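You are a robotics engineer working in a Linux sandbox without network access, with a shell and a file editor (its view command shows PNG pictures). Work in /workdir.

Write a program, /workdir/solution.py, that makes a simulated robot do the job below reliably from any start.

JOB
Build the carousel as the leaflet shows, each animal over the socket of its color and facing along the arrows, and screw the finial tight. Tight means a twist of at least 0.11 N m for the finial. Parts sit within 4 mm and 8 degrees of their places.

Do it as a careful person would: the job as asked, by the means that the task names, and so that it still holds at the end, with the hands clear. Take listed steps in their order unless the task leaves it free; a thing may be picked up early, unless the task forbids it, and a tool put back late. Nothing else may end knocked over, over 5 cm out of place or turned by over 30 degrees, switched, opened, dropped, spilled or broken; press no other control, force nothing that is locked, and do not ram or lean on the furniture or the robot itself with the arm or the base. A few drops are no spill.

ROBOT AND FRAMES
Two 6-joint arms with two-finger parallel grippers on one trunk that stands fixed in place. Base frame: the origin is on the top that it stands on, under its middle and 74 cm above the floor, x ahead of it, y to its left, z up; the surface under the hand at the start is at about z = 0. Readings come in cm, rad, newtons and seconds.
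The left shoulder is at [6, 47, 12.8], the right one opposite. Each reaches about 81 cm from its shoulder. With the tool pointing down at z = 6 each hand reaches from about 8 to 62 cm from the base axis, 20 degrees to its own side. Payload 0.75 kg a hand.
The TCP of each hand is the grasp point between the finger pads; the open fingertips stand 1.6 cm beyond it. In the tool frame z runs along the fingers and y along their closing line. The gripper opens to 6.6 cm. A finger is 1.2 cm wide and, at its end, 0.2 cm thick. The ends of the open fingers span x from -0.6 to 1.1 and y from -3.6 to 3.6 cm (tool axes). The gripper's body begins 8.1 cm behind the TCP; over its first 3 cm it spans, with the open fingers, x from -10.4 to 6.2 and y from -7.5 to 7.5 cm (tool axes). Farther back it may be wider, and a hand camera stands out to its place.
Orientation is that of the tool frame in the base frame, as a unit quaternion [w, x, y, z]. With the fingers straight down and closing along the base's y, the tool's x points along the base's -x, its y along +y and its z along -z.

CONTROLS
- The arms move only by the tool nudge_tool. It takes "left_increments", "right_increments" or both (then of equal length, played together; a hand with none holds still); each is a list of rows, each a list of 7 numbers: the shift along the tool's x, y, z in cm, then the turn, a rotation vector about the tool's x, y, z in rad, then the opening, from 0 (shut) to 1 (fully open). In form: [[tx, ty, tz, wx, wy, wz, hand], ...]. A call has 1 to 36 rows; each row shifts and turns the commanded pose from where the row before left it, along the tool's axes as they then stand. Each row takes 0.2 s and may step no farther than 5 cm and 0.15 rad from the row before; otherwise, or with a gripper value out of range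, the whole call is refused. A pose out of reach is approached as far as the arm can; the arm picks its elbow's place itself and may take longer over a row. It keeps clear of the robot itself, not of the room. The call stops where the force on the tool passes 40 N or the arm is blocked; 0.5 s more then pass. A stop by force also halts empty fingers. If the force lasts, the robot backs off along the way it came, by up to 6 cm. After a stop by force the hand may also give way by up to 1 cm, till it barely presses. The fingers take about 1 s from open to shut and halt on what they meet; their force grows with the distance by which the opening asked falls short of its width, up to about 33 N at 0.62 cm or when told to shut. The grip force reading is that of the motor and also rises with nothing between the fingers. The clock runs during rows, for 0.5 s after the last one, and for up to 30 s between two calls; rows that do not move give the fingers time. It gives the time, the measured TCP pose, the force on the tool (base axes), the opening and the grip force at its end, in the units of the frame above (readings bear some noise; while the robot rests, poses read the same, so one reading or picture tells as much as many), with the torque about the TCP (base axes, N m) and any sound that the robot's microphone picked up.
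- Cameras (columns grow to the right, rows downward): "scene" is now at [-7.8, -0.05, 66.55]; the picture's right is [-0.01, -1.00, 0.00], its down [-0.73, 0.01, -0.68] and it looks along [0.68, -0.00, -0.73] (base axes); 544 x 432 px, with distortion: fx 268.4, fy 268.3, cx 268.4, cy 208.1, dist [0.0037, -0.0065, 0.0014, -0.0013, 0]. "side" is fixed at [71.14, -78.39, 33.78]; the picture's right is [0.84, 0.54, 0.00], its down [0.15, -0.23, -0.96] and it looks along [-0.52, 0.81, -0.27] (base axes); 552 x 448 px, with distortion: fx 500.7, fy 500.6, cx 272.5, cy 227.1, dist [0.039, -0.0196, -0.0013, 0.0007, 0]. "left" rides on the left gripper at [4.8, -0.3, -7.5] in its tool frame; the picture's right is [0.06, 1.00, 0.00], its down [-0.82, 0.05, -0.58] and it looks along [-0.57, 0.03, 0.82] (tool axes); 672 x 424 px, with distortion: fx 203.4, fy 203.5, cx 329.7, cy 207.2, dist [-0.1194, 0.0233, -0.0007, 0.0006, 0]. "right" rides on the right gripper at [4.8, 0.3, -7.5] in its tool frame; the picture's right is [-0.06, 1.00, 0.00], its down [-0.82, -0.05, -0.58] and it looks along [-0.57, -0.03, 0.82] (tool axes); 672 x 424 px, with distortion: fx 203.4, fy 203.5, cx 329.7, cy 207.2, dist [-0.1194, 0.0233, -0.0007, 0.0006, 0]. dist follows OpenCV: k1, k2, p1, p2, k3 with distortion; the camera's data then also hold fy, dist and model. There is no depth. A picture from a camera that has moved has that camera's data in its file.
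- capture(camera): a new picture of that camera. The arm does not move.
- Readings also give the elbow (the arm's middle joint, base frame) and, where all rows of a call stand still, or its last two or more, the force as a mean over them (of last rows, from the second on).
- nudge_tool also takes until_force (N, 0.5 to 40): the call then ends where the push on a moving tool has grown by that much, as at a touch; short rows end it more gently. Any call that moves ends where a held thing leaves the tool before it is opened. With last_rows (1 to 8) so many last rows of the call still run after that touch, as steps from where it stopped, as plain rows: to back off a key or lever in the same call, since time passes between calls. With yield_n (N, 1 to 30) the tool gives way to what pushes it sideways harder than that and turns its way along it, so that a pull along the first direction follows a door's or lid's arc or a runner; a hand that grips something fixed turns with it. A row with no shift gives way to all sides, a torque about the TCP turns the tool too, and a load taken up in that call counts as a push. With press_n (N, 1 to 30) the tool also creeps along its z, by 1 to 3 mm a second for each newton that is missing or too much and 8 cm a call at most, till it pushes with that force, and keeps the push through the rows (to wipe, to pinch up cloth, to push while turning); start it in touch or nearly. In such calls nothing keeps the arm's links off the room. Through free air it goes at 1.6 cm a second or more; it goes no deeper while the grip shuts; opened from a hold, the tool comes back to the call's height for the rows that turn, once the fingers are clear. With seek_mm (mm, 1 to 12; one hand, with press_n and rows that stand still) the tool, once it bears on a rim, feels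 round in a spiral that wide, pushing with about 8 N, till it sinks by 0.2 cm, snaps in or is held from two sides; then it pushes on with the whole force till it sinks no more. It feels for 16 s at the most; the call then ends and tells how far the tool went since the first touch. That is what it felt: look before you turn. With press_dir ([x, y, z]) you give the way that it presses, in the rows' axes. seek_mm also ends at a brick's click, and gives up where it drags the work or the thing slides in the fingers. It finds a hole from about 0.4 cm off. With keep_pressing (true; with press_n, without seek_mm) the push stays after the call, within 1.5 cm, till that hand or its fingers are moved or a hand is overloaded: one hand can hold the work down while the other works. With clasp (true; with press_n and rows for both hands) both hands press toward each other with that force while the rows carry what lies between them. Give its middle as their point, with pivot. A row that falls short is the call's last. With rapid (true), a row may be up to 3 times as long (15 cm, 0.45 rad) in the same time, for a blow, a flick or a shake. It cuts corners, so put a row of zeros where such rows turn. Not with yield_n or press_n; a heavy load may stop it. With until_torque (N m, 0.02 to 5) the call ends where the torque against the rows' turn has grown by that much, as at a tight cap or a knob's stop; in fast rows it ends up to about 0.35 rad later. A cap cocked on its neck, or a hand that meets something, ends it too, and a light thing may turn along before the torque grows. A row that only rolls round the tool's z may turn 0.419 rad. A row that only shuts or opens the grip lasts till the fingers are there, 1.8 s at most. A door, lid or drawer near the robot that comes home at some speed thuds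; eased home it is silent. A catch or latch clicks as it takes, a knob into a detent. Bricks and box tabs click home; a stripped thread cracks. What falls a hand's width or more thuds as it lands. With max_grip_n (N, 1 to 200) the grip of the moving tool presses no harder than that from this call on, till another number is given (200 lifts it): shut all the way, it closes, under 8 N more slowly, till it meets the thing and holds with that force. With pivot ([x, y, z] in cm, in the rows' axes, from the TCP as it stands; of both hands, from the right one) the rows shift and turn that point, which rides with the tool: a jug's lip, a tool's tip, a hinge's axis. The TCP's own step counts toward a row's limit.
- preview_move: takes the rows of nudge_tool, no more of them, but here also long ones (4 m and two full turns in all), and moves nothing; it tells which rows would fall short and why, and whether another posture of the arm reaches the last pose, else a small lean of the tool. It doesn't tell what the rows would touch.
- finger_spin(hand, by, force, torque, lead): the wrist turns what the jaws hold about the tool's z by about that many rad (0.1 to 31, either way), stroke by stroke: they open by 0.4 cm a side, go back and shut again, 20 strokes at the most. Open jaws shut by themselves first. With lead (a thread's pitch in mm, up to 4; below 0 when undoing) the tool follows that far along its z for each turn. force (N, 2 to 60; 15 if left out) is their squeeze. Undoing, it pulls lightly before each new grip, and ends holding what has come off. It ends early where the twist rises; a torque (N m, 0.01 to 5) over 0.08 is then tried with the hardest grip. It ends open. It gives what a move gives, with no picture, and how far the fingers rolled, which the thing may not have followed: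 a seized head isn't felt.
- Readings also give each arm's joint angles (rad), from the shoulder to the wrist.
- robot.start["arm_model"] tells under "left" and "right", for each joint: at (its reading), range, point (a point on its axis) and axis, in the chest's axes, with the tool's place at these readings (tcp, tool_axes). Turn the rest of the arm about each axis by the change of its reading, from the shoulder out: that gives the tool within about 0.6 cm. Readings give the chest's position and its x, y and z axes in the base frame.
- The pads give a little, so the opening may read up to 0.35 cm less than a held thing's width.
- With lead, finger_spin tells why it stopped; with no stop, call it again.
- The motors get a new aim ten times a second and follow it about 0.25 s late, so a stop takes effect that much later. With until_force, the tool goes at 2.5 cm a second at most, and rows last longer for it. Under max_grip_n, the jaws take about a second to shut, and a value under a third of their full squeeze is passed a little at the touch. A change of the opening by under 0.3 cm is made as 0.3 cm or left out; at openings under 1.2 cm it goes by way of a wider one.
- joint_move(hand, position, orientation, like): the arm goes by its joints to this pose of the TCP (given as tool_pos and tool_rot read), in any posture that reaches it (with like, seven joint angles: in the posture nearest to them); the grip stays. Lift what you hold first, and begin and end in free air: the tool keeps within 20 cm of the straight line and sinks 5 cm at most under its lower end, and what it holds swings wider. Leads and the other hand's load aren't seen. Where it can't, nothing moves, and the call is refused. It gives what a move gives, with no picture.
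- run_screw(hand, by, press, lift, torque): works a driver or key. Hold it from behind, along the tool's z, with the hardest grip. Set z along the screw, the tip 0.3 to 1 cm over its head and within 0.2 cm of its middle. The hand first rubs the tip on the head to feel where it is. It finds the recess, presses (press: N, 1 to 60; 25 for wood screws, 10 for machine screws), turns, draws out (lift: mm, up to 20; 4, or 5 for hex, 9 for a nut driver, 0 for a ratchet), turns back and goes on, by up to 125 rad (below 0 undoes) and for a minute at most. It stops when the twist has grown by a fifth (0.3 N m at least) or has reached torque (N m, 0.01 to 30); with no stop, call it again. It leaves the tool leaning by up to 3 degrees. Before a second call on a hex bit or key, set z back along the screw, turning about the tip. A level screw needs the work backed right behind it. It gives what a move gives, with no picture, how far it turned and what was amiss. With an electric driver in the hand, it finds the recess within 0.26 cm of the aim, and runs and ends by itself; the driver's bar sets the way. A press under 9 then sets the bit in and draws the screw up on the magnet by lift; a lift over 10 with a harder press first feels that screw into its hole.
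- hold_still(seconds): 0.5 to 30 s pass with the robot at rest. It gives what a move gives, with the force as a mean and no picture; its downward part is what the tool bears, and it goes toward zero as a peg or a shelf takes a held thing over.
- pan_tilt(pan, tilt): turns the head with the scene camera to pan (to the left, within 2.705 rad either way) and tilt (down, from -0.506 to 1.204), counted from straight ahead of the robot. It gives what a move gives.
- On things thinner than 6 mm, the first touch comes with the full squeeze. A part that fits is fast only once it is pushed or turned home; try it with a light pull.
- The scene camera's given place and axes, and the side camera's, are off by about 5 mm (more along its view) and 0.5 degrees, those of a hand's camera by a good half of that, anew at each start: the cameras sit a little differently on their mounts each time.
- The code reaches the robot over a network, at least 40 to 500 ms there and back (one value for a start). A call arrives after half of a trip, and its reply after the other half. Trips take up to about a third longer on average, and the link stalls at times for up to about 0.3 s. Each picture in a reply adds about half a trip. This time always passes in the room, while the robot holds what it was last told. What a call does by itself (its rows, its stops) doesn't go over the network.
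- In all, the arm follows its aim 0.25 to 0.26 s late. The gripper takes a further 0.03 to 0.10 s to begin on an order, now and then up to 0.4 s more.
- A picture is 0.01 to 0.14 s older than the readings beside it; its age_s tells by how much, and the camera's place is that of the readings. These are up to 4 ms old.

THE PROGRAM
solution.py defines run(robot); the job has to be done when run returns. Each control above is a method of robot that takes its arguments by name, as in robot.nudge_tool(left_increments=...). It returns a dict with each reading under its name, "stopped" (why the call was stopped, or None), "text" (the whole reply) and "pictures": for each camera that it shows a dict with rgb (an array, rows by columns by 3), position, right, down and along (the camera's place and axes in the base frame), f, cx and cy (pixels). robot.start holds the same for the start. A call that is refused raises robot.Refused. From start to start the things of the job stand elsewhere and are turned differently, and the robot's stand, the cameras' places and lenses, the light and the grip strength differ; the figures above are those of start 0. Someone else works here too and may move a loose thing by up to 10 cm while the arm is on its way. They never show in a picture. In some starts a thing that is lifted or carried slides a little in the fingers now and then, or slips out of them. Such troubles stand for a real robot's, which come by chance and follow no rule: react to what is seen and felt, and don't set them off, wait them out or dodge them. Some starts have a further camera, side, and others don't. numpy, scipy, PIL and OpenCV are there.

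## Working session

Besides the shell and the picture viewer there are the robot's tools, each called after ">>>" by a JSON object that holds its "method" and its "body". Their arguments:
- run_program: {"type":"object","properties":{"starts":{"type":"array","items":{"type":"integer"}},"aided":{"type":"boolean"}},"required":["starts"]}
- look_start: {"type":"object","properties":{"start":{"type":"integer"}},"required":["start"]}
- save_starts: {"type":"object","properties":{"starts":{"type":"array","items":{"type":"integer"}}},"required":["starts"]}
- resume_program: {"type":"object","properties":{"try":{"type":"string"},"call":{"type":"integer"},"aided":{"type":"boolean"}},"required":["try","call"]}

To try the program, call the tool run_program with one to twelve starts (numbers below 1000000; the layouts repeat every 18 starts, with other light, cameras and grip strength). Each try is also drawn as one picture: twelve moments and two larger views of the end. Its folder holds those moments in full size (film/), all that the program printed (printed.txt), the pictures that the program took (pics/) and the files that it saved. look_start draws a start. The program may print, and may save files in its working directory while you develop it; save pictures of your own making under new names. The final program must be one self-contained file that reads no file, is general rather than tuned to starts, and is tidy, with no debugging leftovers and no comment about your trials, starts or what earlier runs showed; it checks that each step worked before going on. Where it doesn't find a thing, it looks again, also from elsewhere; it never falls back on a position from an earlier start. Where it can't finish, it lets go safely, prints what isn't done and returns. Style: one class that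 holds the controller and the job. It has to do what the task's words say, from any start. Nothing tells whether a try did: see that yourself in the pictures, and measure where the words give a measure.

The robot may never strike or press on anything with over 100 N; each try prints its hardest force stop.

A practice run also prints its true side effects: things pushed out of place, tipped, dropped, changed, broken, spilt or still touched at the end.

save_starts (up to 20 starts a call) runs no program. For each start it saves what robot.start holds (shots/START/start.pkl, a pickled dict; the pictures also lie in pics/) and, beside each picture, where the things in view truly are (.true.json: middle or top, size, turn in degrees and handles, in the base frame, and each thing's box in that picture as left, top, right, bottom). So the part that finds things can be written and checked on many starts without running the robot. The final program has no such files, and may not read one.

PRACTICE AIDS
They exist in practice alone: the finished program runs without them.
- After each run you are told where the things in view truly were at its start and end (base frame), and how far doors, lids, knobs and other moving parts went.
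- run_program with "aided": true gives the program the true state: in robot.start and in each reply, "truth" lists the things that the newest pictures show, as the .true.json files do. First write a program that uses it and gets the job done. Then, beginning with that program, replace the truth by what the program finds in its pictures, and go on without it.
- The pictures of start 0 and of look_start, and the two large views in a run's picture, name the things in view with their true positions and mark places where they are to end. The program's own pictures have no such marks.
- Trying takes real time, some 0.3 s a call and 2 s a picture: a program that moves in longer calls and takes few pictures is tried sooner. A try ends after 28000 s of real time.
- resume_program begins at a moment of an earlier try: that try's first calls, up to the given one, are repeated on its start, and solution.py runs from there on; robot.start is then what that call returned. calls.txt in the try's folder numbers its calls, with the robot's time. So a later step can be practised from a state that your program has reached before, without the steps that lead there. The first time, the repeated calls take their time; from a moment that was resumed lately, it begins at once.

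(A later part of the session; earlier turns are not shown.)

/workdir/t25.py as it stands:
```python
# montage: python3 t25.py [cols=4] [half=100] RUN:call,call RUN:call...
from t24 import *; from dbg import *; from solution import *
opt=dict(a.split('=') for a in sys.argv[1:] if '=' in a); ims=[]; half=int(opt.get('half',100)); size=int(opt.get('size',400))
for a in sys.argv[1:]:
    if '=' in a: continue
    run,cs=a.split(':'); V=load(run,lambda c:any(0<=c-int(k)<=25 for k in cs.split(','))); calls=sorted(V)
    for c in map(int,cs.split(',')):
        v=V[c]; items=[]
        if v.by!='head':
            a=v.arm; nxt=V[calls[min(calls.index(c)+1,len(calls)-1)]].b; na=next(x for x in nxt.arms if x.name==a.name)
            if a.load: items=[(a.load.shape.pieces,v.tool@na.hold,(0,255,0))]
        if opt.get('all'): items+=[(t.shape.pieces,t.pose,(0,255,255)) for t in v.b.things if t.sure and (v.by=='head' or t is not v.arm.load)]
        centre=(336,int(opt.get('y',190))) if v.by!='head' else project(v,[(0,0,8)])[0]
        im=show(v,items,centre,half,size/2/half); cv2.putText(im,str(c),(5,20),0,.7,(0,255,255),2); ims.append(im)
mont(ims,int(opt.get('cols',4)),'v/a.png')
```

>>> {"method": "run_program", "body": {"starts": [19,25,31,32,21,23,24,26,29,33,35,20], "aided": true}}

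```text
start 19: the program ran to its end; ended at 2146 s after 1145 calls; force stops 0; side effects: none; picture: runs/029_start19/film.png
truly, at the start (base frame, cm): brass washer middle [26.0, 17.0, 2.2], turned -90.0 degrees; carousel platform middle [43.5, 26.5, 2.7], turned -70.0 degrees; column drum middle [49.2, 0.0, 3.0], turned -90.0 degrees; column drum middle [51.3, 10.9, 3.0], turned -161.0 degrees; striped canopy middle [41.8, -16.7, 3.3], turned -167.0 degrees; crown ring middle [54.4, -34.2, 1.2], turned 106.0 degrees; carousel pole middle [29.0, 41.0, 5.8], turned -90.0 degrees; short bead middle [22.8, -34.1, 1.8], turned -52.0 degrees; wooden duck middle [18.6, -4.1, 0.8], turned 65.0 degrees; carousel pole middle [35.0, 41.0, 5.8], turned -90.0 degrees; long bead middle [26.7, -25.5, 2.6], turned 18.0 degrees; wooden whale middle [20.4, 16.2, 1.9], turned -49.0 degrees; carousel pole middle [41.0, 41.0, 5.8], turned -90.0 degrees; short bead middle [46.9, -40.6, 0.6], turned 45.0 degrees; wooden rabbit middle [24.9, 31.6, 3.2], turned 143.0 degrees; carousel pole middle [47.0, 41.0, 5.8], turned -90.0 degrees
truly, at the end (base frame, cm): brass washer middle [34.6, 4.5, 3.6], turned -21.0 degrees; carousel platform middle [34.6, 4.5, 5.3], turned 178.0 degrees; column drum middle [34.6, 4.5, 8.6], turned -55.0 degrees; column drum middle [34.6, 4.5, 12.2], turned -116.0 degrees; striped canopy middle [34.6, 4.6, 16.1], turned -113.0 degrees; crown ring middle [34.6, 4.6, 18.8], turned 180.0 degrees; carousel pole middle [28.8, 4.8, 9.2], turned -15.0 degrees; short bead middle [34.9, 10.3, 6.6], turned 164.0 degrees; wooden duck middle [34.8, 10.3, 9.1], turned 179.0 degrees; carousel pole middle [34.3, -1.2, 9.2], turned -153.0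 degrees; long bead middle [28.8, 4.7, 7.4], turned 92.0 degrees; wooden whale middle [28.7, 4.7, 10.4], turned -92.0 degrees; carousel pole middle [40.3, 4.4, 9.2], turned 131.0 degrees; short bead middle [34.3, -1.2, 6.6], turned -97.0 degrees; wooden rabbit middle [34.2, -1.2, 9.2], turned -3.0 degrees; carousel pole middle [34.8, 10.3, 9.2], turned -36.0 degrees
Setback: the yellow drum does not go in
Setback: the yellow drum does not go in
Setback: the snail does not go in
Setback: the canopy does not go in
The carousel is built, and the finial is tight.
calls 1145 clock 2145.6 cpu 52

start 25: the program ran to its end; ended at 2092 s after 1089 calls; force stops 0; side effects: none; picture: runs/029_start25/film.png
truly, at the start (base frame, cm): brass washer middle [26.0, 17.0, 2.2], turned -90.0 degrees; carousel platform middle [43.5, 26.5, 2.7], turned -70.0 degrees; column drum middle [52.1, -0.7, 3.0], turned -90.0 degrees; column drum middle [49.2, 9.0, 3.0], turned -90.0 degrees; striped canopy middle [41.5, -17.7, 3.3], turned -176.0 degrees; crown ring middle [41.0, -38.2, 1.3], turned -166.0 degrees; carousel pole middle [29.0, 41.0, 5.8], turned -90.0 degrees; short bead middle [27.6, -21.2, 1.8], turned 79.0 degrees; wooden duck middle [20.3, -20.8, 1.9], turned 51.0 degrees; carousel pole middle [35.0, 41.0, 5.8], turned -90.0 degrees; long bead middle [22.8, -13.4, 2.6], turned -114.0 degrees; wooden whale middle [16.7, 22.9, 1.6], turned 104.0 degrees; carousel pole middle [41.0, 41.0, 5.8], turned -90.0 degrees; short bead middle [36.9, -31.2, 1.8], turned 148.0 degrees; wooden rabbit middle [18.8, 36.8, 0.8], turned -99.0 degrees; carousel pole middle [47.0, 41.0, 5.8], turned -90.0 degrees
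truly, at the end (base frame, cm): brass washer middle [34.4, 4.5, 3.6], turned 143.0 degrees; carousel platform middle [34.3, 4.5, 5.3], turned 153.0 degrees; column drum middle [34.3, 4.5, 8.6], turned -126.0 degrees; column drum middle [34.3, 4.5, 12.2], turned -126.0 degrees; striped canopy middle [34.4, 4.4, 16.1], turned -147.0 degrees; crown ring middle [34.3, 4.5, 18.8], turned -37.0 degrees; carousel pole middle [29.1, 6.9, 9.2], turned -132.0 degrees; short bead middle [36.9, 9.6, 6.6], turned 95.0 degrees; wooden duck middle [36.9, 9.7, 9.1], turned 154.0 degrees; carousel pole middle [31.7, -0.7, 9.2], turned -178.0 degrees; long bead middle [29.2, 7.0, 7.4], turned -93.0 degrees; wooden whale middle [29.1, 6.9, 10.4], turned -117.0 degrees; carousel pole middle [39.5, 2.0, 9.2], turned 107.0 degrees; short bead middle [31.8, -0.6, 6.6], turned -158.0 degrees; wooden rabbit middle [31.8, -0.6, 9.2], turned -26.0 degrees; carousel pole middle [36.9, 9.7, 9.2], turned -55.0 degrees
Setback: the short bead does not go in
Setback: the duck does not go in
The carousel is built, and the finial is tight.
calls 1089 clock 2092.2 cpu 65

start 31: the program ran to its end; ended at 1958 s after 1189 calls; force stops 0; side effects: none; picture: runs/029_start31/film.png
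truly, at the start (base frame, cm): brass washer middle [21.0, 12.0, 2.2], turned -90.0 degrees; carousel platform middle [38.5, 21.5, 2.7], turned -70.0 degrees; column drum middle [44.3, -8.8, 3.0], turned -67.0 degrees; column drum middle [45.8, 7.5, 3.0], turned 31.0 degrees; striped canopy middle [36.4, -21.3, 3.3], turned -88.0 degrees; crown ring middle [46.9, -39.7, 1.8], turned -59.0 degrees; carousel pole middle [24.0, 36.0, 5.8], turned -90.0 degrees; short bead middle [18.5, -16.2, 1.8], turned 165.0 degrees; wooden duck middle [28.7, -41.8, 3.1], turned -88.0 degrees; carousel pole middle [30.0, 36.0, 5.8], turned -90.0 degrees; long bead middle [23.9, -40.3, 2.6], turned -27.0 degrees; wooden whale middle [12.7, 4.2, 0.8], turned -104.0 degrees; carousel pole middle [36.0, 36.0, 5.8], turned -90.0 degrees; short bead middle [30.4, -34.7, 1.8], turned 2.0 degrees; wooden rabbit middle [22.3, 20.4, 3.2], turned -65.0 degrees; carousel pole middle [42.0, 36.0, 5.8], turned -90.0 degrees
truly, at the end (base frame, cm): brass washer middle [29.5, -0.7, 3.6], turned -84.0 degrees; carousel platform middle [29.4, -0.7, 5.3], turned -16.0 degrees; column drum middle [29.4, -0.6, 8.6], turned -69.0 degrees; column drum middle [29.4, -0.6, 12.2], turned 10.0 degrees; striped canopy middle [29.5, -0.6, 16.1], turned 9.0 degrees; crown ring middle [29.5, -0.7, 18.8], turned -73.0 degrees; carousel pole middle [35.0, -2.2, 9.2], turned -71.0 degrees; short bead middle [27.9, -6.2, 6.6], turned -146.0 degrees; wooden duck middle [27.9, -6.4, 9.1], turned -16.0 degrees; carousel pole middle [31.0, 4.9, 9.2], turned -108.0 degrees; long bead middle [23.9, 0.9, 7.4], turned 155.0 degrees; wooden whale middle [35.0, -2.1, 10.4], turned 74.0 degrees; carousel pole middle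 [23.9, 0.9, 9.2], turned -41.0 degrees; short bead middle [31.0, 4.9, 6.6], turned 45.0 degrees; wooden rabbit middle [31.1, 5.0, 9.2], turned 162.0 degrees; carousel pole middle [27.9, -6.3, 9.2], turned -32.0 degrees
Setback: the left arm stopped: short of its goal
Setback: the crown ring does not go in
Setback: the finial does not go in
The carousel is built, and the finial is tight.
calls 1189 clock 1958.2 cpu 70

start 32: the program ran to its end; ended at 1806 s after 1112 calls; force stops 0; side effects: none; picture: runs/029_start32/film.png
truly, at the start (base frame, cm): brass washer middle [26.0, 17.0, 2.2], turned -90.0 degrees; carousel platform middle [43.5, 26.5, 2.7], turned -70.0 degrees; column drum middle [51.7, 10.4, 3.0], turned 164.0 degrees; column drum middle [49.3, 5.2, 3.0], turned 105.0 degrees; striped canopy middle [43.5, -17.5, 3.3], turned -90.0 degrees; crown ring middle [46.1, -38.3, 1.3], turned 94.0 degrees; carousel pole middle [29.0, 41.0, 5.8], turned -90.0 degrees; short bead middle [17.2, -21.2, 0.6], turned 140.0 degrees; wooden duck middle [25.2, -25.9, 3.1], turned -80.0 degrees; carousel pole middle [35.0, 41.0, 5.8], turned -90.0 degrees; long bead middle [16.5, -7.5, 1.4], turned -74.0 degrees; wooden whale middle [23.5, 21.8, 2.8], turned 175.0 degrees; carousel pole middle [41.0, 41.0, 5.8], turned -90.0 degrees; short bead middle [58.2, -29.3, 0.6], turned 62.0 degrees; wooden rabbit middle [19.7, 41.7, 0.8], turned -115.0 degrees; carousel pole middle [47.0, 41.0, 5.8], turned -90.0 degrees
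truly, at the end (base frame, cm): brass washer middle [34.5, 4.6, 3.6], turned 168.0 degrees; carousel platform middle [34.6, 4.6, 5.3], turned 175.0 degrees; column drum middle [34.6, 4.6, 8.6], turned 165.0 degrees; column drum middle [34.6, 4.5, 12.2], turned 99.0 degrees; striped canopy middle [34.5, 4.6, 16.1], turned -140.0 degrees; crown ring middle [34.5, 4.6, 18.8], turned -85.0 degrees; carousel pole middle [28.7, 5.1, 9.2], turned -21.0 degrees; short bead middle [35.1, 10.3, 6.6], turned -179.0 degrees; wooden duck middle [35.1, 10.4, 9.1], turned 175.0 degrees; carousel pole middle [34.0, -1.2, 9.2], turned -158.0 degrees; long bead middle [40.3, 4.1, 7.4], turned -98.0 degrees; wooden whale middle [28.6, 5.1, 10.4], turned -96.0 degrees; carousel pole middle [40.3, 4.1, 9.2], turned 132.0 degrees; short bead middle [34.0, -1.2, 6.6], turned 46.0 degrees; wooden rabbit middle [33.9, -1.3, 9.2], turned -5.0 degrees; carousel pole middle [35.1, 10.4, 9.2], turned -127.0 degrees
Setback: the snail does not show in its place
 straighten snail 744 [2.0 -0.9 0.4 0.0 0.0 -6.3]
The carousel is built, and the finial is tight.
calls 1112 clock 1805.5 cpu 73

start 21: the program ran to its end; ended at 2257 s after 1132 calls; force stops 0; side effects: none; picture: runs/029_start21/film.png
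truly, at the start (base frame, cm): brass washer middle [26.0, 17.0, 2.2], turned -90.0 degrees; carousel platform middle [42.1, 25.1, 2.7], turned 93.0 degrees; column drum middle [52.3, -4.6, 3.0], turned 87.0 degrees; column drum middle [48.5, 3.5, 3.0], turned -96.0 degrees; striped canopy middle [43.5, -17.5, 3.3], turned -90.0 degrees; crown ring middle [46.9, -32.5, 1.8], turned -18.0 degrees; carousel pole middle [29.0, 41.0, 5.8], turned -90.0 degrees; short bead middle [16.9, -30.9, 0.6], turned 179.0 degrees; wooden duck middle [31.0, -30.1, 3.1], turned 169.0 degrees; carousel pole middle [35.0, 41.0, 5.8], turned -90.0 degrees; long bead middle [22.8, -27.3, 2.6], turned -139.0 degrees; wooden whale middle [20.8, -1.9, 1.6], turned 71.0 degrees; carousel pole middle [41.0, 41.0, 5.8], turned -90.0 degrees; short bead middle [41.9, -34.0, 1.8], turned -19.0 degrees; wooden rabbit middle [19.2, 41.1, 2.0], turned -133.0 degrees; carousel pole middle [47.0, 41.0, 5.8], turned -90.0 degrees
truly, at the end (base frame, cm): brass washer middle [34.6, 4.5, 3.6], turned -44.0 degrees; carousel platform middle [34.6, 4.6, 5.3], turned 3.0 degrees; column drum middle [34.6, 4.6, 8.6], turned 131.0 degrees; column drum middle [34.6, 4.6, 12.2], turned -59.0 degrees; striped canopy middle [34.6, 4.6, 16.1], turned -15.0 degrees; crown ring middle [34.6, 4.6, 18.8], turned -50.0 degrees; carousel pole middle [40.3, 4.9, 9.2], turned 105.0 degrees; short bead middle [34.9, -1.2, 6.6], turned -42.0 degrees; wooden duck middle [35.0, -1.3, 9.1], turned -2.0 degrees; carousel pole middle [34.3, 10.4, 9.2], turned 1.0 degrees; long bead middle [28.9, 4.3, 7.4], turned -49.0 degrees; wooden whale middle [40.2, 4.8, 10.4], turned 92.0 degrees; carousel pole middle [28.9,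 4.2, 9.2], turned -29.0 degrees; short bead middle [34.4, 10.4, 6.6], turned -92.0 degrees; wooden rabbit middle [34.4, 10.4, 9.2], turned -178.0 degrees; carousel pole middle [34.9, -1.2, 9.2], turned -139.0 degrees
Setback: the left arm stopped: short of its goal
Setback: the duck does not go in
Setback: the crown ring does not go in
The carousel is built, and the finial is tight.
calls 1132 clock 2256.4 cpu 51

start 23: the program ran to its end; ended at 1737 s after 1109 calls; force stops 0; side effects: none; picture: runs/029_start23/film.png
truly, at the start (base frame, cm): brass washer middle [26.0, 17.0, 2.2], turned -90.0 degrees; carousel platform middle [43.5, 26.5, 2.7], turned -70.0 degrees; column drum middle [50.4, 3.4, 3.0], turned -112.0 degrees; column drum middle [51.1, 9.3, 3.0], turned -76.0 degrees; striped canopy middle [43.5, -17.5, 3.3], turned -90.0 degrees; crown ring middle [54.3, -34.6, 1.2], turned 71.0 degrees; carousel pole middle [29.0, 41.0, 5.8], turned -90.0 degrees; short bead middle [19.2, -25.9, 0.6], turned -157.0 degrees; wooden duck middle [30.9, -40.0, 0.8], turned -31.0 degrees; carousel pole middle [35.0, 41.0, 5.8], turned -90.0 degrees; long bead middle [23.8, -10.5, 2.6], turned -63.0 degrees; wooden whale middle [16.3, -7.2, 1.6], turned -32.0 degrees; carousel pole middle [41.0, 41.0, 5.8], turned -90.0 degrees; short bead middle [39.2, -36.1, 1.8], turned -85.0 degrees; wooden rabbit middle [19.7, 41.1, 2.0], turned -14.0 degrees; carousel pole middle [47.0, 41.0, 5.8], turned -90.0 degrees
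truly, at the end (base frame, cm): brass washer middle [34.6, 4.5, 3.6], turned 109.0 degrees; carousel platform middle [34.6, 4.6, 5.3], turned 180.0 degrees; column drum middle [34.6, 4.6, 8.6], turned -65.0 degrees; column drum middle [34.6, 4.6, 12.2], turned -34.0 degrees; striped canopy middle [34.6, 4.6, 16.1], turned -10.0 degrees; crown ring middle [34.6, 4.6, 18.8], turned 139.0 degrees; carousel pole middle [28.8, 4.7, 9.2], turned -86.0 degrees; short bead middle [34.6, -1.3, 6.6], turned 97.0 degrees; wooden duck middle [34.6, 10.4, 9.1], turned 180.0 degrees; carousel pole middle [34.6, -1.3, 9.2], turned -4.0 degrees; long bead middle [28.8, 4.6, 7.4], turned -35.0 degrees; wooden whale middle [28.9, 4.7, 10.4], turned -88.0 degrees; carousel pole middle [40.4, 4.5, 9.2], turned -98.0 degrees; short bead middle [34.6, 10.4, 6.6], turned -157.0 degrees; wooden rabbit middle [34.6, -1.3, 9.2], turned -1.0 degrees; carousel pole middle [34.6, 10.4, 9.2], turned 120.0 degrees
Setback: the long bead does not go in
Setback: the canopy does not go in
Setback: the crown ring does not go in
The carousel is built, and the finial is tight.
calls 1109 clock 1736.8 cpu 49

start 24: the program ran to its end; ended at 1562 s after 1020 calls; force stops 0; side effects: none; picture: runs/029_start24/film.png
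truly, at the start (base frame, cm): brass washer middle [26.0, 12.0, 2.2], turned -90.0 degrees; carousel platform middle [43.5, 21.5, 2.7], turned -70.0 degrees; column drum middle [49.1, 5.4, 3.0], turned -13.0 degrees; column drum middle [48.5, -0.6, 3.0], turned 0.0 degrees; striped canopy middle [43.5, -22.5, 3.3], turned -90.0 degrees; crown ring middle [36.8, -43.3, 1.3], turned 20.0 degrees; carousel pole middle [29.0, 36.0, 5.8], turned -90.0 degrees; short bead middle [30.6, -31.3, 1.8], turned -4.0 degrees; wooden duck middle [20.0, -12.2, 0.8], turned -64.0 degrees; carousel pole middle [35.0, 36.0, 5.8], turned -90.0 degrees; long bead middle [20.4, -31.9, 1.4], turned 81.0 degrees; wooden whale middle [26.9, 43.9, 0.8], turned -21.0 degrees; carousel pole middle [41.0, 36.0, 5.8], turned -90.0 degrees; short bead middle [54.7, -39.5, 0.6], turned 166.0 degrees; wooden rabbit middle [17.9, 13.0, 2.0], turned 12.0 degrees; carousel pole middle [47.0, 36.0, 5.8], turned -90.0 degrees
truly, at the end (base frame, cm): brass washer middle [34.6, -0.8, 3.6], turned -5.0 degrees; carousel platform middle [34.5, -0.7, 5.3], turned -170.0 degrees; column drum middle [34.5, -0.8, 8.6], turned 41.0 degrees; column drum middle [34.5, -0.7, 12.2], turned 48.0 degrees; striped canopy middle [43.5, -22.5, 3.3], turned -90.0 degrees; crown ring middle [36.8, -43.3, 1.3], turned 18.0 degrees; carousel pole middle [28.8, -1.7, 9.2], turned -83.0 degrees; short bead middle [30.6, -31.3, 1.8], turned -4.0 degrees; wooden duck middle [20.0, -12.2, 0.8], turned -64.0 degrees; carousel pole middle [41.4, -13.7, 1.6], turned 102.0 degrees; long bead middle [20.4, -31.9, 1.4], turned 81.0 degrees; wooden whale middle [26.9, 43.9, 0.8], turned -21.0 degrees; carousel pole middle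 [38.1, -13.6, 1.6], turned -78.0 degrees; short bead middle [54.7, -39.5, 0.6], turned 166.0 degrees; wooden rabbit middle [17.9, 13.0, 2.0], turned 12.0 degrees; carousel pole middle [35.5, -6.4, 9.2], turned -151.0 degrees
Setback: the pole does not show in its place
Setback: the pole does not show in its place
Setback: the pole is not in view
Setback: the pole is not in view
Setback: the pole is not in view
Setback: the pole is not in view
Setback: the pole is not in view
Setback: the pole is not in view
Setback: the pole is not in view
Setback: the pole is not in view
Setback: the pole is not in view
Setback: the pole is not in view
Setback: the pole is not in view
Setback: the pole is not in view
Setback: the pole is not in view
Setback: the pole is not in view
Setback: the pole is not in view
Setback: the pole is not in view
Setback: the pole is not in view
Setback: the pole is not in view
Setback: the pole is not in view
Setback: the pole is not in view
Not done: the pole at the green socket
Not done: the pole at the yellow socket
Not done: the short bead at the yellow socket
Not done: the short bead at the pink socket
Not done: the long bead at the green socket
Not done: the long bead at the blue socket
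Not done: the rabbit at the pink socket
Not done: the duck at the yellow socket
Not done: the snail at the green socket
Not done: the whale at the blue socket
Not done: the canopy
Not done: the crown ring
Not done: the finial
Not done: screwing the finial tight
calls 1020 clock 1562.5 cpu 62

start 26: the program ran to its end; ended at 1943 s after 1077 calls; force stops 0; side effects: none; picture: runs/029_start26/film.png
truly, at the start (base frame, cm): brass washer middle [26.0, 17.0, 2.2], turned -90.0 degrees; carousel platform middle [43.5, 26.5, 2.7], turned -70.0 degrees; column drum middle [47.5, -1.1, 3.0], turned -5.0 degrees; column drum middle [50.7, 10.7, 3.0], turned -44.0 degrees; striped canopy middle [43.5, -17.5, 3.3], turned -90.0 degrees; crown ring middle [54.8, -37.2, 1.3], turned 81.0 degrees; carousel pole middle [29.0, 41.0, 5.8], turned -90.0 degrees; short bead middle [10.0, -32.4, 0.6], turned 122.0 degrees; wooden duck middle [19.1, -5.9, 1.9], turned 144.0 degrees; carousel pole middle [35.0, 41.0, 5.8], turned -90.0 degrees; long bead middle [26.5, -37.4, 2.6], turned 41.0 degrees; wooden whale middle [19.8, 32.8, 1.6], turned 6.0 degrees; carousel pole middle [41.0, 41.0, 5.8], turned -90.0 degrees; short bead middle [35.6, -36.4, 1.8], turned 141.0 degrees; wooden rabbit middle [27.8, 29.4, 3.2], turned -101.0 degrees; carousel pole middle [47.0, 41.0, 5.8], turned -90.0 degrees
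truly, at the end (base frame, cm): brass washer middle [34.6, 4.6, 3.6], turned 158.0 degrees; carousel platform middle [34.6, 4.6, 5.3], turned 168.0 degrees; column drum middle [34.6, 4.6, 8.6], turned 15.0 degrees; column drum middle [34.6, 4.6, 12.2], turned -21.0 degrees; striped canopy middle [34.6, 4.6, 16.1], turned -50.0 degrees; crown ring middle [34.6, 4.6, 18.8], turned -128.0 degrees; carousel pole middle [29.1, 5.8, 9.2], turned -113.0 degrees; short bead middle [35.9, 10.2, 6.6], turned 46.0 degrees; wooden duck middle [35.9, 10.2, 9.1], turned 170.0 degrees; carousel pole middle [33.4, -1.0, 9.2], turned -28.0 degrees; long bead middle [29.1, 5.8, 7.4], turned -75.0 degrees; wooden whale middle [29.2, 5.8, 10.4], turned -101.0 degrees; carousel pole middle [40.4, 3.4, 9.2], turned 131.0 degrees; short bead middle [33.5, -1.0, 6.6], turned -136.0 degrees; wooden rabbit middle [33.5, -1.0, 9.2], turned -13.0 degrees; carousel pole middle [35.9, 10.3, 9.2], turned -145.0 degrees
Setback: the long bead does not go in
Setback: the rabbit does not go in
Setback: something is in the way of the right hand
The carousel is built, and the finial is tight.
calls 1077 clock 1942.7 cpu 52

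start 29: the program ran to its end; ended at 1955 s after 1096 calls; force stops 0; side effects: none; picture: runs/029_start29/film.png
truly, at the start (base frame, cm): brass washer middle [21.0, 12.0, 2.2], turned -90.0 degrees; carousel platform middle [38.5, 21.5, 2.7], turned -70.0 degrees; column drum middle [44.5, -9.1, 3.0], turned -27.0 degrees; column drum middle [46.9, 6.6, 3.0], turned 167.0 degrees; striped canopy middle [38.5, -22.5, 3.3], turned -90.0 degrees; crown ring middle [47.5, -38.6, 1.8], turned 35.0 degrees; carousel pole middle [24.0, 36.0, 5.8], turned -90.0 degrees; short bead middle [11.2, -16.2, 0.6], turned -178.0 degrees; wooden duck middle [25.6, -27.1, 3.1], turned 8.0 degrees; carousel pole middle [30.0, 36.0, 5.8], turned -90.0 degrees; long bead middle [23.5, -33.1, 2.6], turned -134.0 degrees; wooden whale middle [15.7, -0.2, 1.6], turned -100.0 degrees; carousel pole middle [36.0, 36.0, 5.8], turned -90.0 degrees; short bead middle [34.1, -34.7, 1.8], turned 26.0 degrees; wooden rabbit middle [11.2, 9.6, 2.0], turned 112.0 degrees; carousel pole middle [42.0, 36.0, 5.8], turned -90.0 degrees
truly, at the end (base frame, cm): brass washer middle [29.5, -0.3, 3.6], turned -38.0 degrees; carousel platform middle [29.5, -0.4, 5.3], turned 168.0 degrees; column drum middle [29.5, -0.4, 8.6], turned 12.0 degrees; column drum middle [29.5, -0.4, 12.2], turned 147.0 degrees; striped canopy middle [29.5, -0.3, 16.1], turned -117.0 degrees; crown ring middle [29.5, -0.3, 18.8], turned 95.0 degrees; carousel pole middle [23.9, 0.8, 9.2], turned -11.0 degrees; short bead middle [30.7, 5.3, 6.6], turned -114.0 degrees; wooden duck middle [30.7, 5.4, 9.1], turned 174.0 degrees; carousel pole middle [28.3, -6.0, 9.2], turned -1.0 degrees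; long bead middle [35.2, -1.4, 7.4], turned 170.0 degrees; wooden whale middle [24.0, 0.7, 10.4], turned -102.0 degrees; carousel pole middle [35.2, -1.4, 9.2], turned -117.0 degrees; short bead middle [28.3, -6.0, 6.6], turned 166.0 degrees; wooden rabbit middle [28.4, -6.0, 9.2], turned -16.0 degrees; carousel pole middle [30.7, 5.3, 9.2], turned -52.0 degrees
Setback: the short bead does not go in
Setback: the long bead does not go in
Setback: the crown ring does not go in
The carousel is built, and the finial is tight.
calls 1096 clock 1954.7 cpu 52

start 33: the program ran to its end; ended at 1725 s after 1113 calls; force stops 0; side effects: none; picture: runs/029_start33/film.png
truly, at the start (base frame, cm): brass washer middle [26.0, 17.0, 2.2], turned -90.0 degrees; carousel platform middle [43.5, 26.5, 2.7], turned -70.0 degrees; column drum middle [50.2, -5.4, 3.0], turned 39.0 degrees; column drum middle [46.7, 11.2, 3.0], turned -128.0 degrees; striped canopy middle [43.5, -17.5, 3.3], turned -90.0 degrees; crown ring middle [36.5, -38.8, 1.3], turned -1.0 degrees; carousel pole middle [29.0, 41.0, 5.8], turned -90.0 degrees; short bead middle [15.5, -35.2, 0.6], turned -24.0 degrees; wooden duck middle [29.2, -30.0, 3.1], turned 144.0 degrees; carousel pole middle [35.0, 41.0, 5.8], turned -90.0 degrees; long bead middle [22.8, -25.9, 2.6], turned -101.0 degrees; wooden whale middle [20.1, 7.0, 0.8], turned 93.0 degrees; carousel pole middle [41.0, 41.0, 5.8], turned -90.0 degrees; short bead middle [36.3, -29.9, 1.8], turned 165.0 degrees; wooden rabbit middle [25.0, 23.8, 3.2], turned -130.0 degrees; carousel pole middle [47.0, 41.0, 5.8], turned -90.0 degrees
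truly, at the end (base frame, cm): brass washer middle [34.5, 4.7, 3.6], turned 166.0 degrees; carousel platform middle [34.5, 4.7, 5.3], turned -11.0 degrees; column drum middle [34.5, 4.7, 8.6], turned 55.0 degrees; column drum middle [34.5, 4.7, 12.2], turned -64.0 degrees; striped canopy middle [34.5, 4.7, 16.1], turned -37.0 degrees; crown ring middle [34.5, 4.7, 18.8], turned -165.0 degrees; carousel pole middle [40.2, 3.6, 9.2], turned 95.0 degrees; short bead middle [33.5, -0.9, 6.6], turned 155.0 degrees; wooden duck middle [33.6, -0.9, 9.1], turned -13.0 degrees; carousel pole middle [35.6, 10.4, 9.2], turned -12.0 degrees; long bead middle [28.9, 5.8, 7.4], turned -31.0 degrees; wooden whale middle [40.3, 3.5, 10.4], turned 80.0 degrees; carousel pole middle [28.9, 5.9, 9.2], turned -37.0 degrees; short bead middle [35.7, 10.4, 6.6], turned 100.0 degrees; wooden rabbit middle [35.7, 10.4, 9.2], turned 169.0 degrees; carousel pole middle [33.5, -0.9, 9.2], turned -148.0 degrees
Setback: the pole does not go in
Setback: the pole does not go in
The carousel is built, and the finial is tight.
calls 1113 clock 1724.9 cpu 56

start 35: the program ran to its end; ended at 2128 s after 990 calls; force stops 0; side effects: none; picture: runs/029_start35/film.png
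truly, at the start (base frame, cm): brass washer middle [26.0, 17.0, 2.2], turned -90.0 degrees; carousel platform middle [43.5, 26.5, 2.7], turned -70.0 degrees; column drum middle [51.0, -3.0, 3.0], turned 44.0 degrees; column drum middle [46.0, 6.0, 3.0], turned 9.0 degrees; striped canopy middle [43.5, -17.5, 3.3], turned -90.0 degrees; crown ring middle [51.7, -34.5, 1.8], turned 127.0 degrees; carousel pole middle [29.0, 41.0, 5.8], turned -90.0 degrees; short bead middle [22.6, -29.0, 1.8], turned -9.0 degrees; wooden duck middle [20.4, -38.2, 1.9], turned 139.0 degrees; carousel pole middle [35.0, 41.0, 5.8], turned -90.0 degrees; long bead middle [16.6, -30.7, 1.4], turned -174.0 degrees; wooden whale middle [35.1, 44.5, 2.8], turned -14.0 degrees; carousel pole middle [41.0, 41.0, 5.8], turned -90.0 degrees; short bead middle [35.3, -31.4, 1.8], turned -110.0 degrees; wooden rabbit middle [24.6, 30.9, 3.2], turned 133.0 degrees; carousel pole middle [47.0, 41.0, 5.8], turned -90.0 degrees
truly, at the end (base frame, cm): brass washer middle [34.7, 4.5, 3.6], turned 155.0 degrees; carousel platform middle [34.7, 4.5, 5.3], turned 167.0 degrees; column drum middle [34.7, 4.5, 8.6], turned 64.0 degrees; column drum middle [34.7, 4.5, 12.2], turned 70.0 degrees; striped canopy middle [34.7, 4.5, 16.1], turned -152.0 degrees; crown ring middle [34.7, 4.5, 18.8], turned 95.0 degrees; carousel pole middle [29.0, 5.9, 9.2], turned 172.0 degrees; short bead middle [36.0, 10.1, 6.6], turned 113.0 degrees; wooden duck middle [36.0, 10.0, 9.1], turned 168.0 degrees; carousel pole middle [33.3, -1.2, 9.2], turned -31.0 degrees; long bead middle [40.4, 3.2, 7.4], turned 82.0 degrees; wooden whale middle [29.0, 5.9, 10.4], turned -107.0 degrees; carousel pole middle [40.4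, 3.2, 9.2], turned -121.0 degrees; short bead middle [33.4, -1.1, 6.6], turned -38.0 degrees; wooden rabbit middle [33.3, -1.2, 9.2], turned -16.0 degrees; carousel pole middle [36.0, 10.1, 9.2], turned -148.0 degrees
Setback: the short bead does not go in
Setback: the snail does not go in
The carousel is built, and the finial is tight.
calls 990 clock 2127.8 cpu 52

start 20: the program ran to its end; ended at 2260 s after 1269 calls; force stops 4, the hardest at 46 N; side effects: none; picture: runs/029_start20/film.png
truly, at the start (base frame, cm): brass washer middle [26.0, 17.0, 2.2], turned -90.0 degrees; carousel platform middle [43.5, 26.5, 2.7], turned -70.0 degrees; column drum middle [46.3, 11.8, 3.0], turned -66.0 degrees; column drum middle [51.0, 5.9, 3.0], turned -54.0 degrees; striped canopy middle [43.5, -17.5, 3.3], turned -90.0 degrees; crown ring middle [47.2, -39.2, 0.6], turned -114.0 degrees; carousel pole middle [29.0, 41.0, 5.8], turned -90.0 degrees; short bead middle [26.3, -18.8, 1.8], turned 93.0 degrees; wooden duck middle [18.3, -21.3, 0.8], turned 93.0 degrees; carousel pole middle [35.0, 41.0, 5.8], turned -90.0 degrees; long bead middle [29.3, -36.1, 2.6], turned -19.0 degrees; wooden whale middle [30.1, 18.7, 2.8], turned 93.0 degrees; carousel pole middle [41.0, 41.0, 5.8], turned -90.0 degrees; short bead middle [54.6, -38.8, 0.6], turned -92.0 degrees; wooden rabbit middle [17.1, 29.8, 2.0], turned -64.0 degrees; carousel pole middle [47.0, 41.0, 5.8], turned -90.0 degrees
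truly, at the end (base frame, cm): brass washer middle [35.7, 3.1, 3.6], turned 173.0 degrees; carousel platform middle [35.6, 3.1, 5.3], turned -86.0 degrees; column drum middle [35.7, 3.1, 8.6], turned -3.0 degrees; column drum middle [35.7, 3.1, 12.2], turned -3.0 degrees; striped canopy middle [35.6, 3.2, 16.1], turned -105.0 degrees; crown ring middle [35.6, 3.2, 18.8], turned -106.0 degrees; carousel pole middle [36.0, -2.6, 9.2], turned -173.0 degrees; short bead middle [29.9, 2.8, 6.6], turned -177.0 degrees; wooden duck middle [29.9, 2.7, 9.1], turned -90.0 degrees; carousel pole middle [41.4, 3.5, 9.2], turned -97.0 degrees; long bead middle [35.2, 8.9, 7.4], turned -112.0 degrees; wooden whale middle [36.1, -2.5, 10.4], turned 4.0 degrees; carousel pole middle [35.3, 8.9, 9.2], turned 0.0 degrees; short bead middle [41.4, 3.5, 6.6], turned -50.0 degrees; wooden rabbit middle [41.4, 3.4, 9.2], turned 97.0 degrees; carousel pole middle [29.9, 2.7, 9.2], turned -156.0 degrees
Setback: the long bead does not go in
Setback: the long bead does not go in
Setback: the left arm stopped: stopped in row 31 (left hand): the force on the tool passed its limit at 46 N (the readings are from after the stop); the commanded pose is now the measured one
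Setback: the left arm stopped: stopped in row 8 (left hand): the force on the tool passed its limit at 40 N (the readings are from after the stop); the commanded pose is now the measured one
Setback: the right arm stopped: stopped in row 31 (right hand): the force on the tool passed its limit at 40 N (the readings are from after the stop); the commanded pose is now the measured one
Setback: the right arm stopped: stopped in row 6 (right hand): the force on the tool passed its limit at 43 N (the readings are from after the stop); the commanded pose is now the measured one
Setback: the finial does not go in
Setback: the finial does not go in
Setback: the finial does not go in
Setback: the finial does not go in
Setback: the finial does not go in
Not done: the finial
Not done: screwing the finial tight
calls 1269 clock 2260.0 cpu 67
```

```bash
cd /workdir && grep -n "" runs/029_start24/trace.txt | sed -n '/-- pole pink/,+75p' | cut -c1-200
```

```text
66:-- pole pink call 210 t 352.5
67: plan left cost 1.1 w 0.8 tilt 45 at [0.5 36.5 1.2] lean 0 
68:  feel 218 [1.6 0.6 0.3 0.1 8.3 0.1] sh 0.80 w 0.64
69:-- pole pink call 218 t 362.3
70:  feel 221 [0.1 0.3 0.1 0.1 1.1 0.1] sh 0.70 w 0.64
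71:  platform [-177.5 -1.5 -2.6] 
72:  mouth [-0.0 -0.1 -0.0] sh 0.65
73:  feel 224 [0.2 0.2 0.1 0.0 1.8 0.0] sh 0.60 w 0.64
74:  feel 239 [0.2 -0.2 0.0 -0.1 0.2 -0.1] sh 0.72 w 0.64
75:  enter True [-2.1 1.5 -7.5] [-1.7 0.5 -8.5] [-3.0 2.6 -6.2] [-3.8 4.7 -13.8]
76:  release 240 [0.31 -6.14 4.49] F [6 -15 1]
77:  platform [-172.5 -1.3 -2.2] 
78:  verify pole [0.0 0.0 0.0 0.0 0.0 0.0] sh 0.00 cov [0.31 0.00]
79:  platform [-172.5 0.3 -2.3] 
80:  verify pole [0.0 0.0 0.0 0.0 0.0 0.0] sh 0.00 cov [0.74 0.00]
81:  platform [-172.7 -0.1 -3.2] 
82:  verify pole [-0.3 -0.7 -0.9 0.2 -0.1 0.1] sh 0.09 cov [0.58 0.22]
83: examine 256 pole -> None [0.7 -6.1 4.6] lean 0
84:Setback: the pole does not show in its place
85:-- pole pink call 257 t 438.6
86:  anchor 260  
87: sweep 264
88: sweep 266
89: sweep 268
90: sweep 270
91: sweep 273
92: sweep 275
93: sweep 277
94: sweep 279
95: examine 285 pole -> None [0.7 -6.1 4.6] lean 0
96: plan left cost 1.2 w 0.8 tilt 45 at [6.5 36.5 1.2] lean 0 
97:  feel 293 [1.0 0.5 0.1 0.3 7.0 0.3] sh 0.80 w 0.65
98:-- pole pink call 293 t 486.8
99:  feel 296 [-0.2 0.1 -0.1 0.1 -0.1 0.1] sh 0.71 w 0.65
100:  platform [-172.5 -1.5 -2.0] 
101:  mouth [-0.2 0.1 -0.0] sh 0.76
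102:  feel 302 [0.5 0.1 0.1 0.2 0.9 0.2] sh 0.63 w 0.65
103:  feel 335 [0.1 -0.2 0.1 0.0 1.0 0.0] sh 0.75 w 0.65
104:  enter True [-1.0 1.4 -2.0] [-0.5 0.2 -1.5] [-0.0 1.0 -3.1] [-0.1 1.6 -7.4] [-1.3 3.4 -7.9] [-1.4 3.4 -8.4] [-0.5 3.1 -4.7] [-1.4 5.1 -13.9]
105:  release 336 [0.93 -6.21 4.64] F [5 -17 1]
106:  platform [-166.6 -1.1 -1.8] JUMP
107:  verify pole [-0.0 0.0 0.0 0.0 0.0 0.0] sh 0.00 cov [0.35 0.00]
108:  platform [-166.4 0.0 -1.7] 
109:  verify pole [0.0 0.0 0.0 0.0 0.0 0.0] sh 0.00 cov [0.74 0.00]
110:  platform [-166.8 -0.7 -2.7] 
111:  verify pole [-0.7 -0.1 1.9 0.2 -0.2 -0.1] sh 0.19 cov [0.76 0.29]
112:  anchor 349  
113: examine 351 pole -> None [1.3 -5.9 4.6] lean 0
114:Setback: the pole does not show in its place
115:-- pole pink call 352 t 590.4
116: sweep 358
117: sweep 360
118: sweep 362
119: sweep 364
120: sweep 367
121: sweep 369
122: sweep 371
123: sweep 373
124: examine 379 pole -> None [1.3 -5.9 4.6] lean 0
125: plan left cost 1.1 w 0.8 tilt 45 at [12.5 36.5 1.2] lean 0 
126:  feel 387 [-0.0 0.4 0.0 -0.1 0.1 -0.1] sh 0.81 w 0.65
127:-- pole pink call 387 t 636.3
128:  feel 389 [-0.0 0.4 0.0 -0.2 0.1 -0.2] sh 0.82 w 0.65
129:  platform [-166.6 -1.5 -2.0] 
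130:  mouth [-0.1 0.1 -0.0] sh 0.85
131:  feel 393 [0.0 0.0 -0.1 0.1 0.0 0.1] sh 0.89 w 0.65
132:  feel 397 [0.3 0.1 0.1 -0.1 1.2 -0.1] sh 0.88 w 0.65
133:  enter True [-0.5 -0.1 -6.0] [-1.5 0.0 -12.9]
134:  release 398 [1.06 -6.02 4.49] F [5 -15 0]
135:  platform [-170.2 -1.1 -1.8] 
136:  verify pole [-0.9 0.3 -0.8 -0.0 -0.3 0.7] sh 0.57 cov [0.38 0.89]
137:-- pole green call 401 t 653.8
138: sweep 407
139: sweep 409
140: sweep 411
141: sweep 413
```

```bash
cd /workdir && grep -n "" runs/029_start20/trace.txt | sed -n '/-- whale/,$p' | cut -c1-180 | head -130
```

```text
232:-- whale blue call 675 t 1129.6
233: plan left cost 7.0 w 1.6 tilt 7 at [-4.5 14.4 1.5] lean 0 rest [-20.5 7.0 0.0]
234:  feel 683 [-0.0 0.5 1.9 0.0 2.5 -0.4] sh 0.69 w 1.53
235:  feel 685 [-0.1 0.1 0.3 0.0 -0.5 -0.3] sh 0.88 w 1.53
236:  release 687 [-20.65 6.85 0.04] F [0 2 11]
237: examine 693 whale -> whale [-20.7 6.9 0.1] lean 0
238:-- whale blue call 693 t 1160.3
239: plan right cost 1.3 w 1.6 tilt 38 at [-20.7 6.9 0.1] lean 0 
240:  feel 707 [0.5 0.8 1.1 0.2 1.1 -0.0] sh 0.73 w 1.51
241:-- whale blue call 707 t 1181.8
242:  feel 709 [0.3 0.2 -0.3 -0.0 1.2 -0.1] sh 0.63 w 1.51
243:  platform [-88.4 0.5 -2.7] 
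244:  mouth [-0.9 -0.8 -0.0] sh 0.88
245:  feel 711 [-0.1 0.0 0.1 -0.0 -0.3 -0.1] sh 0.63 w 1.51
246:  feel 723 [-0.1 0.0 0.4 0.0 0.9 -0.0] sh 0.60 w 1.51
247:  enter True [-0.2 -1.3 -7.3] [-1.0 -1.8 -14.7]
248:  release 724 [0.39 -5.78 9.01] F [-0 1 4]
249:  platform [-88.4 -0.6 -3.6] 
250:  verify whale [1.6 1.4 -0.6 0.0 0.1 0.3] sh 0.83 cov [0.66 0.84]
251:-- canopy None call 727 t 1211.2
252:  platform [-88.2 -0.7 -2.8] 
253:  verify whale [0.8 1.7 0.9 0.4 -0.4 0.2] sh 0.68 cov [0.80 0.88]
254:  platform [-88.4 1.1 -0.5] 
255:  verify duck [0.1 0.5 0.8 0.3 0.2 -3.0] sh 0.69 cov [0.65 0.74]
256:  platform [-87.3 1.2 -0.3] 
257:  verify rabbit [-1.1 0.5 2.1 -0.3 -0.2 2.2] sh 0.55 cov [0.80 0.95]
258:  platform [-88.0 1.6 -2.2] 
259:  verify snail [0.2 0.2 0.2 0.1 0.5 -0.9] sh 0.76 cov [0.91 0.90]
260: plan right cost 1.2 w 2.6 tilt 45 at [8.9 -22.1 1.3] lean 0 
261:  mouth [-1.0 -4.0 -0.0] sh 0.72
262:  anchor 741  
263:  feel 749 [1.0 0.5 0.8 -0.2 0.5 -0.2] sh 0.75 w 2.52
264:-- canopy None call 749 t 1253.5
265:  feel 752 [-0.1 0.2 0.1 -0.0 -0.0 0.2] sh 0.61 w 2.52
266:  feel 755 [-0.0 0.1 -0.0 0.0 0.0 0.1] sh 0.60 w 2.52
267:  feel 776 [0.1 -0.1 0.1 -0.1 -0.0 0.1] sh 0.64 w 2.55
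268:  enter True [-0.1 1.0 -3.7] [0.2 1.5 -6.4] [1.2 -0.6 1.6] [-1.0 1.5 -4.6] [-0.2 1.5 -10.4]
269:  release 777 [-0.13 -0.21 14.14] F [1 1 2]
270:  verify canopy [-2.7 -2.1 1.3 0.1 -0.4 -0.2] sh 0.83 cov [0.65 0.99]
271:-- crown ring None call 780 t 1306.4
272: plan right cost 2.0 w 2.8 tilt 38 at [12.6 -43.8 0.1] lean 0 
273:  feel 789 [1.1 0.6 0.5 -0.0 0.9 -0.0] sh 0.90 w 2.63
274:-- crown ring None call 789 t 1323.7
275:  feel 791 [-0.4 0.1 0.3 -0.0 1.4 0.0] sh 0.81 w 2.63
276:  mouth [-0.1 -3.0 0.0] sh 0.60
277:  feel 794 [-0.1 -0.0 0.5 -0.0 0.1 -0.0] sh 0.74 w 2.63
278:  feel 814 [-0.1 -0.1 0.0 -0.0 0.6 -0.0] sh 0.77 w 2.63
279:  enter True [0.1 -1.1 0.5] [0.2 -0.7 0.3] [-0.5 0.3 -6.5] [-0.1 0.8 -11.2]
280:  release 815 [0.01 -0.20 18.43] F [10 12 3]
281:  verify crown ring [-2.8 -0.7 -1.6 0.1 0.1 -1.6] sh 0.86 cov [0.83 0.82]
282:-- finial None call 818 t 1371.1
283:Setback: the left arm stopped: stopped in row 31 (left hand): the force on the tool passed its limit at 46 N (the readings are from after the stop); the commanded pose is now t
284:  anchor 822 stopped in row 31 (left hand): the force on the tool passed its limit  
285:-- finial None call 823 t 1385.0
286:Setback: the left arm stopped: stopped in row 8 (left hand): the force on the tool passed its limit at 40 N (the readings are from after the stop); the commanded pose is now th
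287:  anchor 831 stopped in row 8 (left hand): the force on the tool passed its limit a 
288:-- finial None call 832 t 1408.8
289: examine 839 finial -> None [-3.2 -0.0 1.2] lean 0
290:Setback: the right arm stopped: stopped in row 31 (right hand): the force on the tool passed its limit at 40 N (the readings are from after the stop); the commanded pose is now
291:  anchor 842 stopped in row 31 (right hand): the force on the tool passed its limit 
292:-- finial None call 843 t 1439.9
293:Setback: the right arm stopped: stopped in row 6 (right hand): the force on the tool passed its limit at 43 N (the readings are from after the stop); the commanded pose is now 
294:  anchor 846 stopped in row 6 (right hand): the force on the tool passed its limit  
295:-- finial None call 847 t 1444.8
296: examine 854 finial -> None [-0.2 -1.9 1.2] lean 0
297: examine 859 finial -> None [-0.3 2.2 1.2] lean 0
298: examine 865 finial -> None [-3.6 -0.2 1.2] lean 0
299: examine 870 finial -> finial [-17.5 -8.7 0.1] lean 0
300: plan left cost 1.9 w 2.9 tilt 15 at [-17.5 -8.7 0.1] lean 0 
301:  feel 878 [0.1 0.4 -0.4 0.0 0.6 0.0] sh 0.95 w 2.73
302:-- finial None call 878 t 1519.1
303:  feel 880 [0.2 0.0 -0.3 0.0 -0.2 -0.0] sh 0.85 w 2.73
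304:  mouth [-0.0 0.1 -0.0] sh 0.02
305:  feel 885 [-0.1 0.0 0.2 0.0 0.1 0.0] sh 0.86 w 2.73
306:  enter False [0.0 1.1 -0.8] [2.7 2.8 5.1] [-0.9 0.7 -2.1] [-1.0 0.9 8.9] [-0.7 -0.3 -1.7] [0.5 0.0 2.9] [0.3 -0.9 -1.0] [0.4 0.6 8.9] [0.6 0.8 -1.8] [1.2 1.0 7.2]
307:Setback: the finial does not go in
308:-- finial None call 937 t 1623.0
309:  feel 939 [-0.3 -0.1 0.1 -0.0 0.0 0.0] sh 0.95 w 2.73
310:  release 941 [-20.40 10.06 0.14] F [-1 4 13]
311: examine 947 finial -> finial [-20.5 10.0 0.1] lean 0
312:-- finial None call 947 t 1640.5
313: plan left cost 1.8 w 2.9 tilt 15 at [-20.5 10.0 0.1] lean 0 
314:  feel 956 [0.3 0.4 -0.2 0.0 0.4 0.0] sh 0.94 w 2.78
315:-- finial None call 956 t 1657.5
316:  feel 959 [0.2 0.1 0.1 -0.0 -0.4 -0.0] sh 0.80 w 2.78
317:  mouth [-3.7 0.5 0.1] sh 0.03
318:  feel 963 [-0.2 0.1 0.0 0.0 -0.3 0.0] sh 0.84 w 2.78
319:  enter False [0.0 -0.1 -2.9] [-2.5 -0.0 5.3] [-1.2 0.3 -3.1] [-0.0 1.1 4.3] [-0.3 -0.4 -5.4] [0.6 1.1 3.6] [-0.9 -0.1 -7.1] [-0.9 0.3 2.5] [-1.6 0.4 -4.4] [-3.3 0.1 4.6]
320:Setback: the finial does not go in
321:-- finial None call 1014 t 1772.2
322:  feel 1016 [-0.2 -0.2 -0.1 -0.0 -0.1 0.0] sh 0.82 w 2.78
323:  release 1018 [-20.38 9.97 0.15] F [3 1 16]
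324: examine 1024 finial -> finial [-20.5 9.9 0.1] lean 0
325:-- finial None call 1024 t 1789.5
326: plan left cost 1.8 w 2.9 tilt 15 at [-20.5 9.9 0.1] lean 0 
327:  feel 1033 [0.4 0.4 -0.2 0.0 0.5 0.0] sh 0.94 w 2.78
328:-- finial None call 1033 t 1806.9
329:  feel 1036 [0.2 0.2 -0.2 -0.0 -0.3 -0.0] sh 0.78 w 2.78
330:  mouth [-4.0 0.4 0.0] sh 0.03
331:  feel 1039 [-0.1 -0.1 0.1 -0.0 0.1 0.0] sh 0.86 w 2.78
332:  enter False [-0.4 1.4 -6.8] [-1.1 3.3 7.8] [0.0 1.6 -4.5] [-3.0 2.5 6.2] [0.3 0.5 -4.2] [-0.6 2.2 6.4] [0.6 0.8 -6.8] [1.4 1.7 0.0] [0.1 1.0 -3.6] [-2.0 2.1 5.5]
333:Setback: the finial does not go in
334:-- finial None call 1087 t 1911.3
335:  feel 1090 [-0.2 -0.0 0.0 0.0 0.3 0.0] sh 0.95 w 2.78
336:  release 1092 [-20.28 10.01 0.14] F [-1 1 16]
337: examine 1098 finial -> finial [-20.4 10.0 0.1] lean 0
338:-- finial None call 1098 t 1937.0
339: plan left cost 1.8 w 2.9 tilt 15 at [-20.4 10.0 0.1] lean 0 
340:  feel 1106 [-0.0 0.4 -0.2 0.0 0.2 0.0] sh 0.93 w 2.78
341:-- finial None call 1106 t 1950.4
342:  feel 1108 [0.1 0.2 -0.1 0.0 -0.1 0.0] sh 0.78 w 2.78
343:  mouth [-2.4 0.9 0.1] sh 0.02
344:  feel 1110 [0.1 -0.2 -0.1 0.0 0.3 -0.0] sh 0.84 w 2.78
345:  enter False [-0.3 1.2 -4.6] [0.0 5.5 7.5] [1.2 1.2 -6.8] [1.1 1.4 4.0] [0.4 0.7 -6.2] [0.0 1.6 5.0] [0.0 0.5 -7.0] [-0.9 2.5 -0.5] [-0.5 0.2 -6.6] [-3.9 1.8 6.2]
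346:Setback: the finial does not go in
347:-- finial None call 1157 t 2048.7
348:  feel 1159 [-0.4 -0.0 0.2 -0.0 0.1 0.0] sh 0.87 w 2.78
349:  release 1162 [-20.58 9.86 0.14] F [-1 5 15]
350: examine 1168 finial -> finial [-20.7 9.8 0.1] lean 0
351:-- finial None call 1168 t 2067.4
352: plan left cost 1.8 w 2.9 tilt 15 at [-20.7 9.8 0.1] lean 0 
353:  feel 1177 [0.1 0.4 -0.1 0.0 0.5 0.0] sh 0.94 w 2.78
354:-- finial None call 1177 t 2084.3
355:  feel 1180 [0.1 0.0 0.2 -0.0 -0.1 0.0] sh 0.84 w 2.78
356:  mouth [-3.4 0.5 0.1] sh 0.02
357:  feel 1184 [-0.0 0.1 -0.2 -0.0 0.5 -0.0] sh 0.85 w 2.78
358:  enter False [-0.7 -0.1 -5.7] [-3.0 2.9 7.0] [0.8 1.0 -5.9] [0.8 6.1 7.9] [0.5 0.5 -6.6] [1.9 2.2 3.3] [-1.2 0.5 -3.9] [-3.2 4.1 7.2] [-1.2 1.0 -6.7] [-2.8 3.9 1.2]
359:Setback: the finial does not go in
360:-- finial None call 1232 t 2190.3
361:  feel 1234 [-0.3 -0.1 0.0 -0.0 -0.3 -0.0] sh 0.75 w 2.78
```

```bash
cd /workdir && UPTO=480 timeout 500 python3 t24.py 029_start24 > /dev/null; python3 t25.py cols=5 half=80 size=320 y=170 029_start24:218,221,224,239,243,293,296,302,335,393
```

```text
(no output)
```

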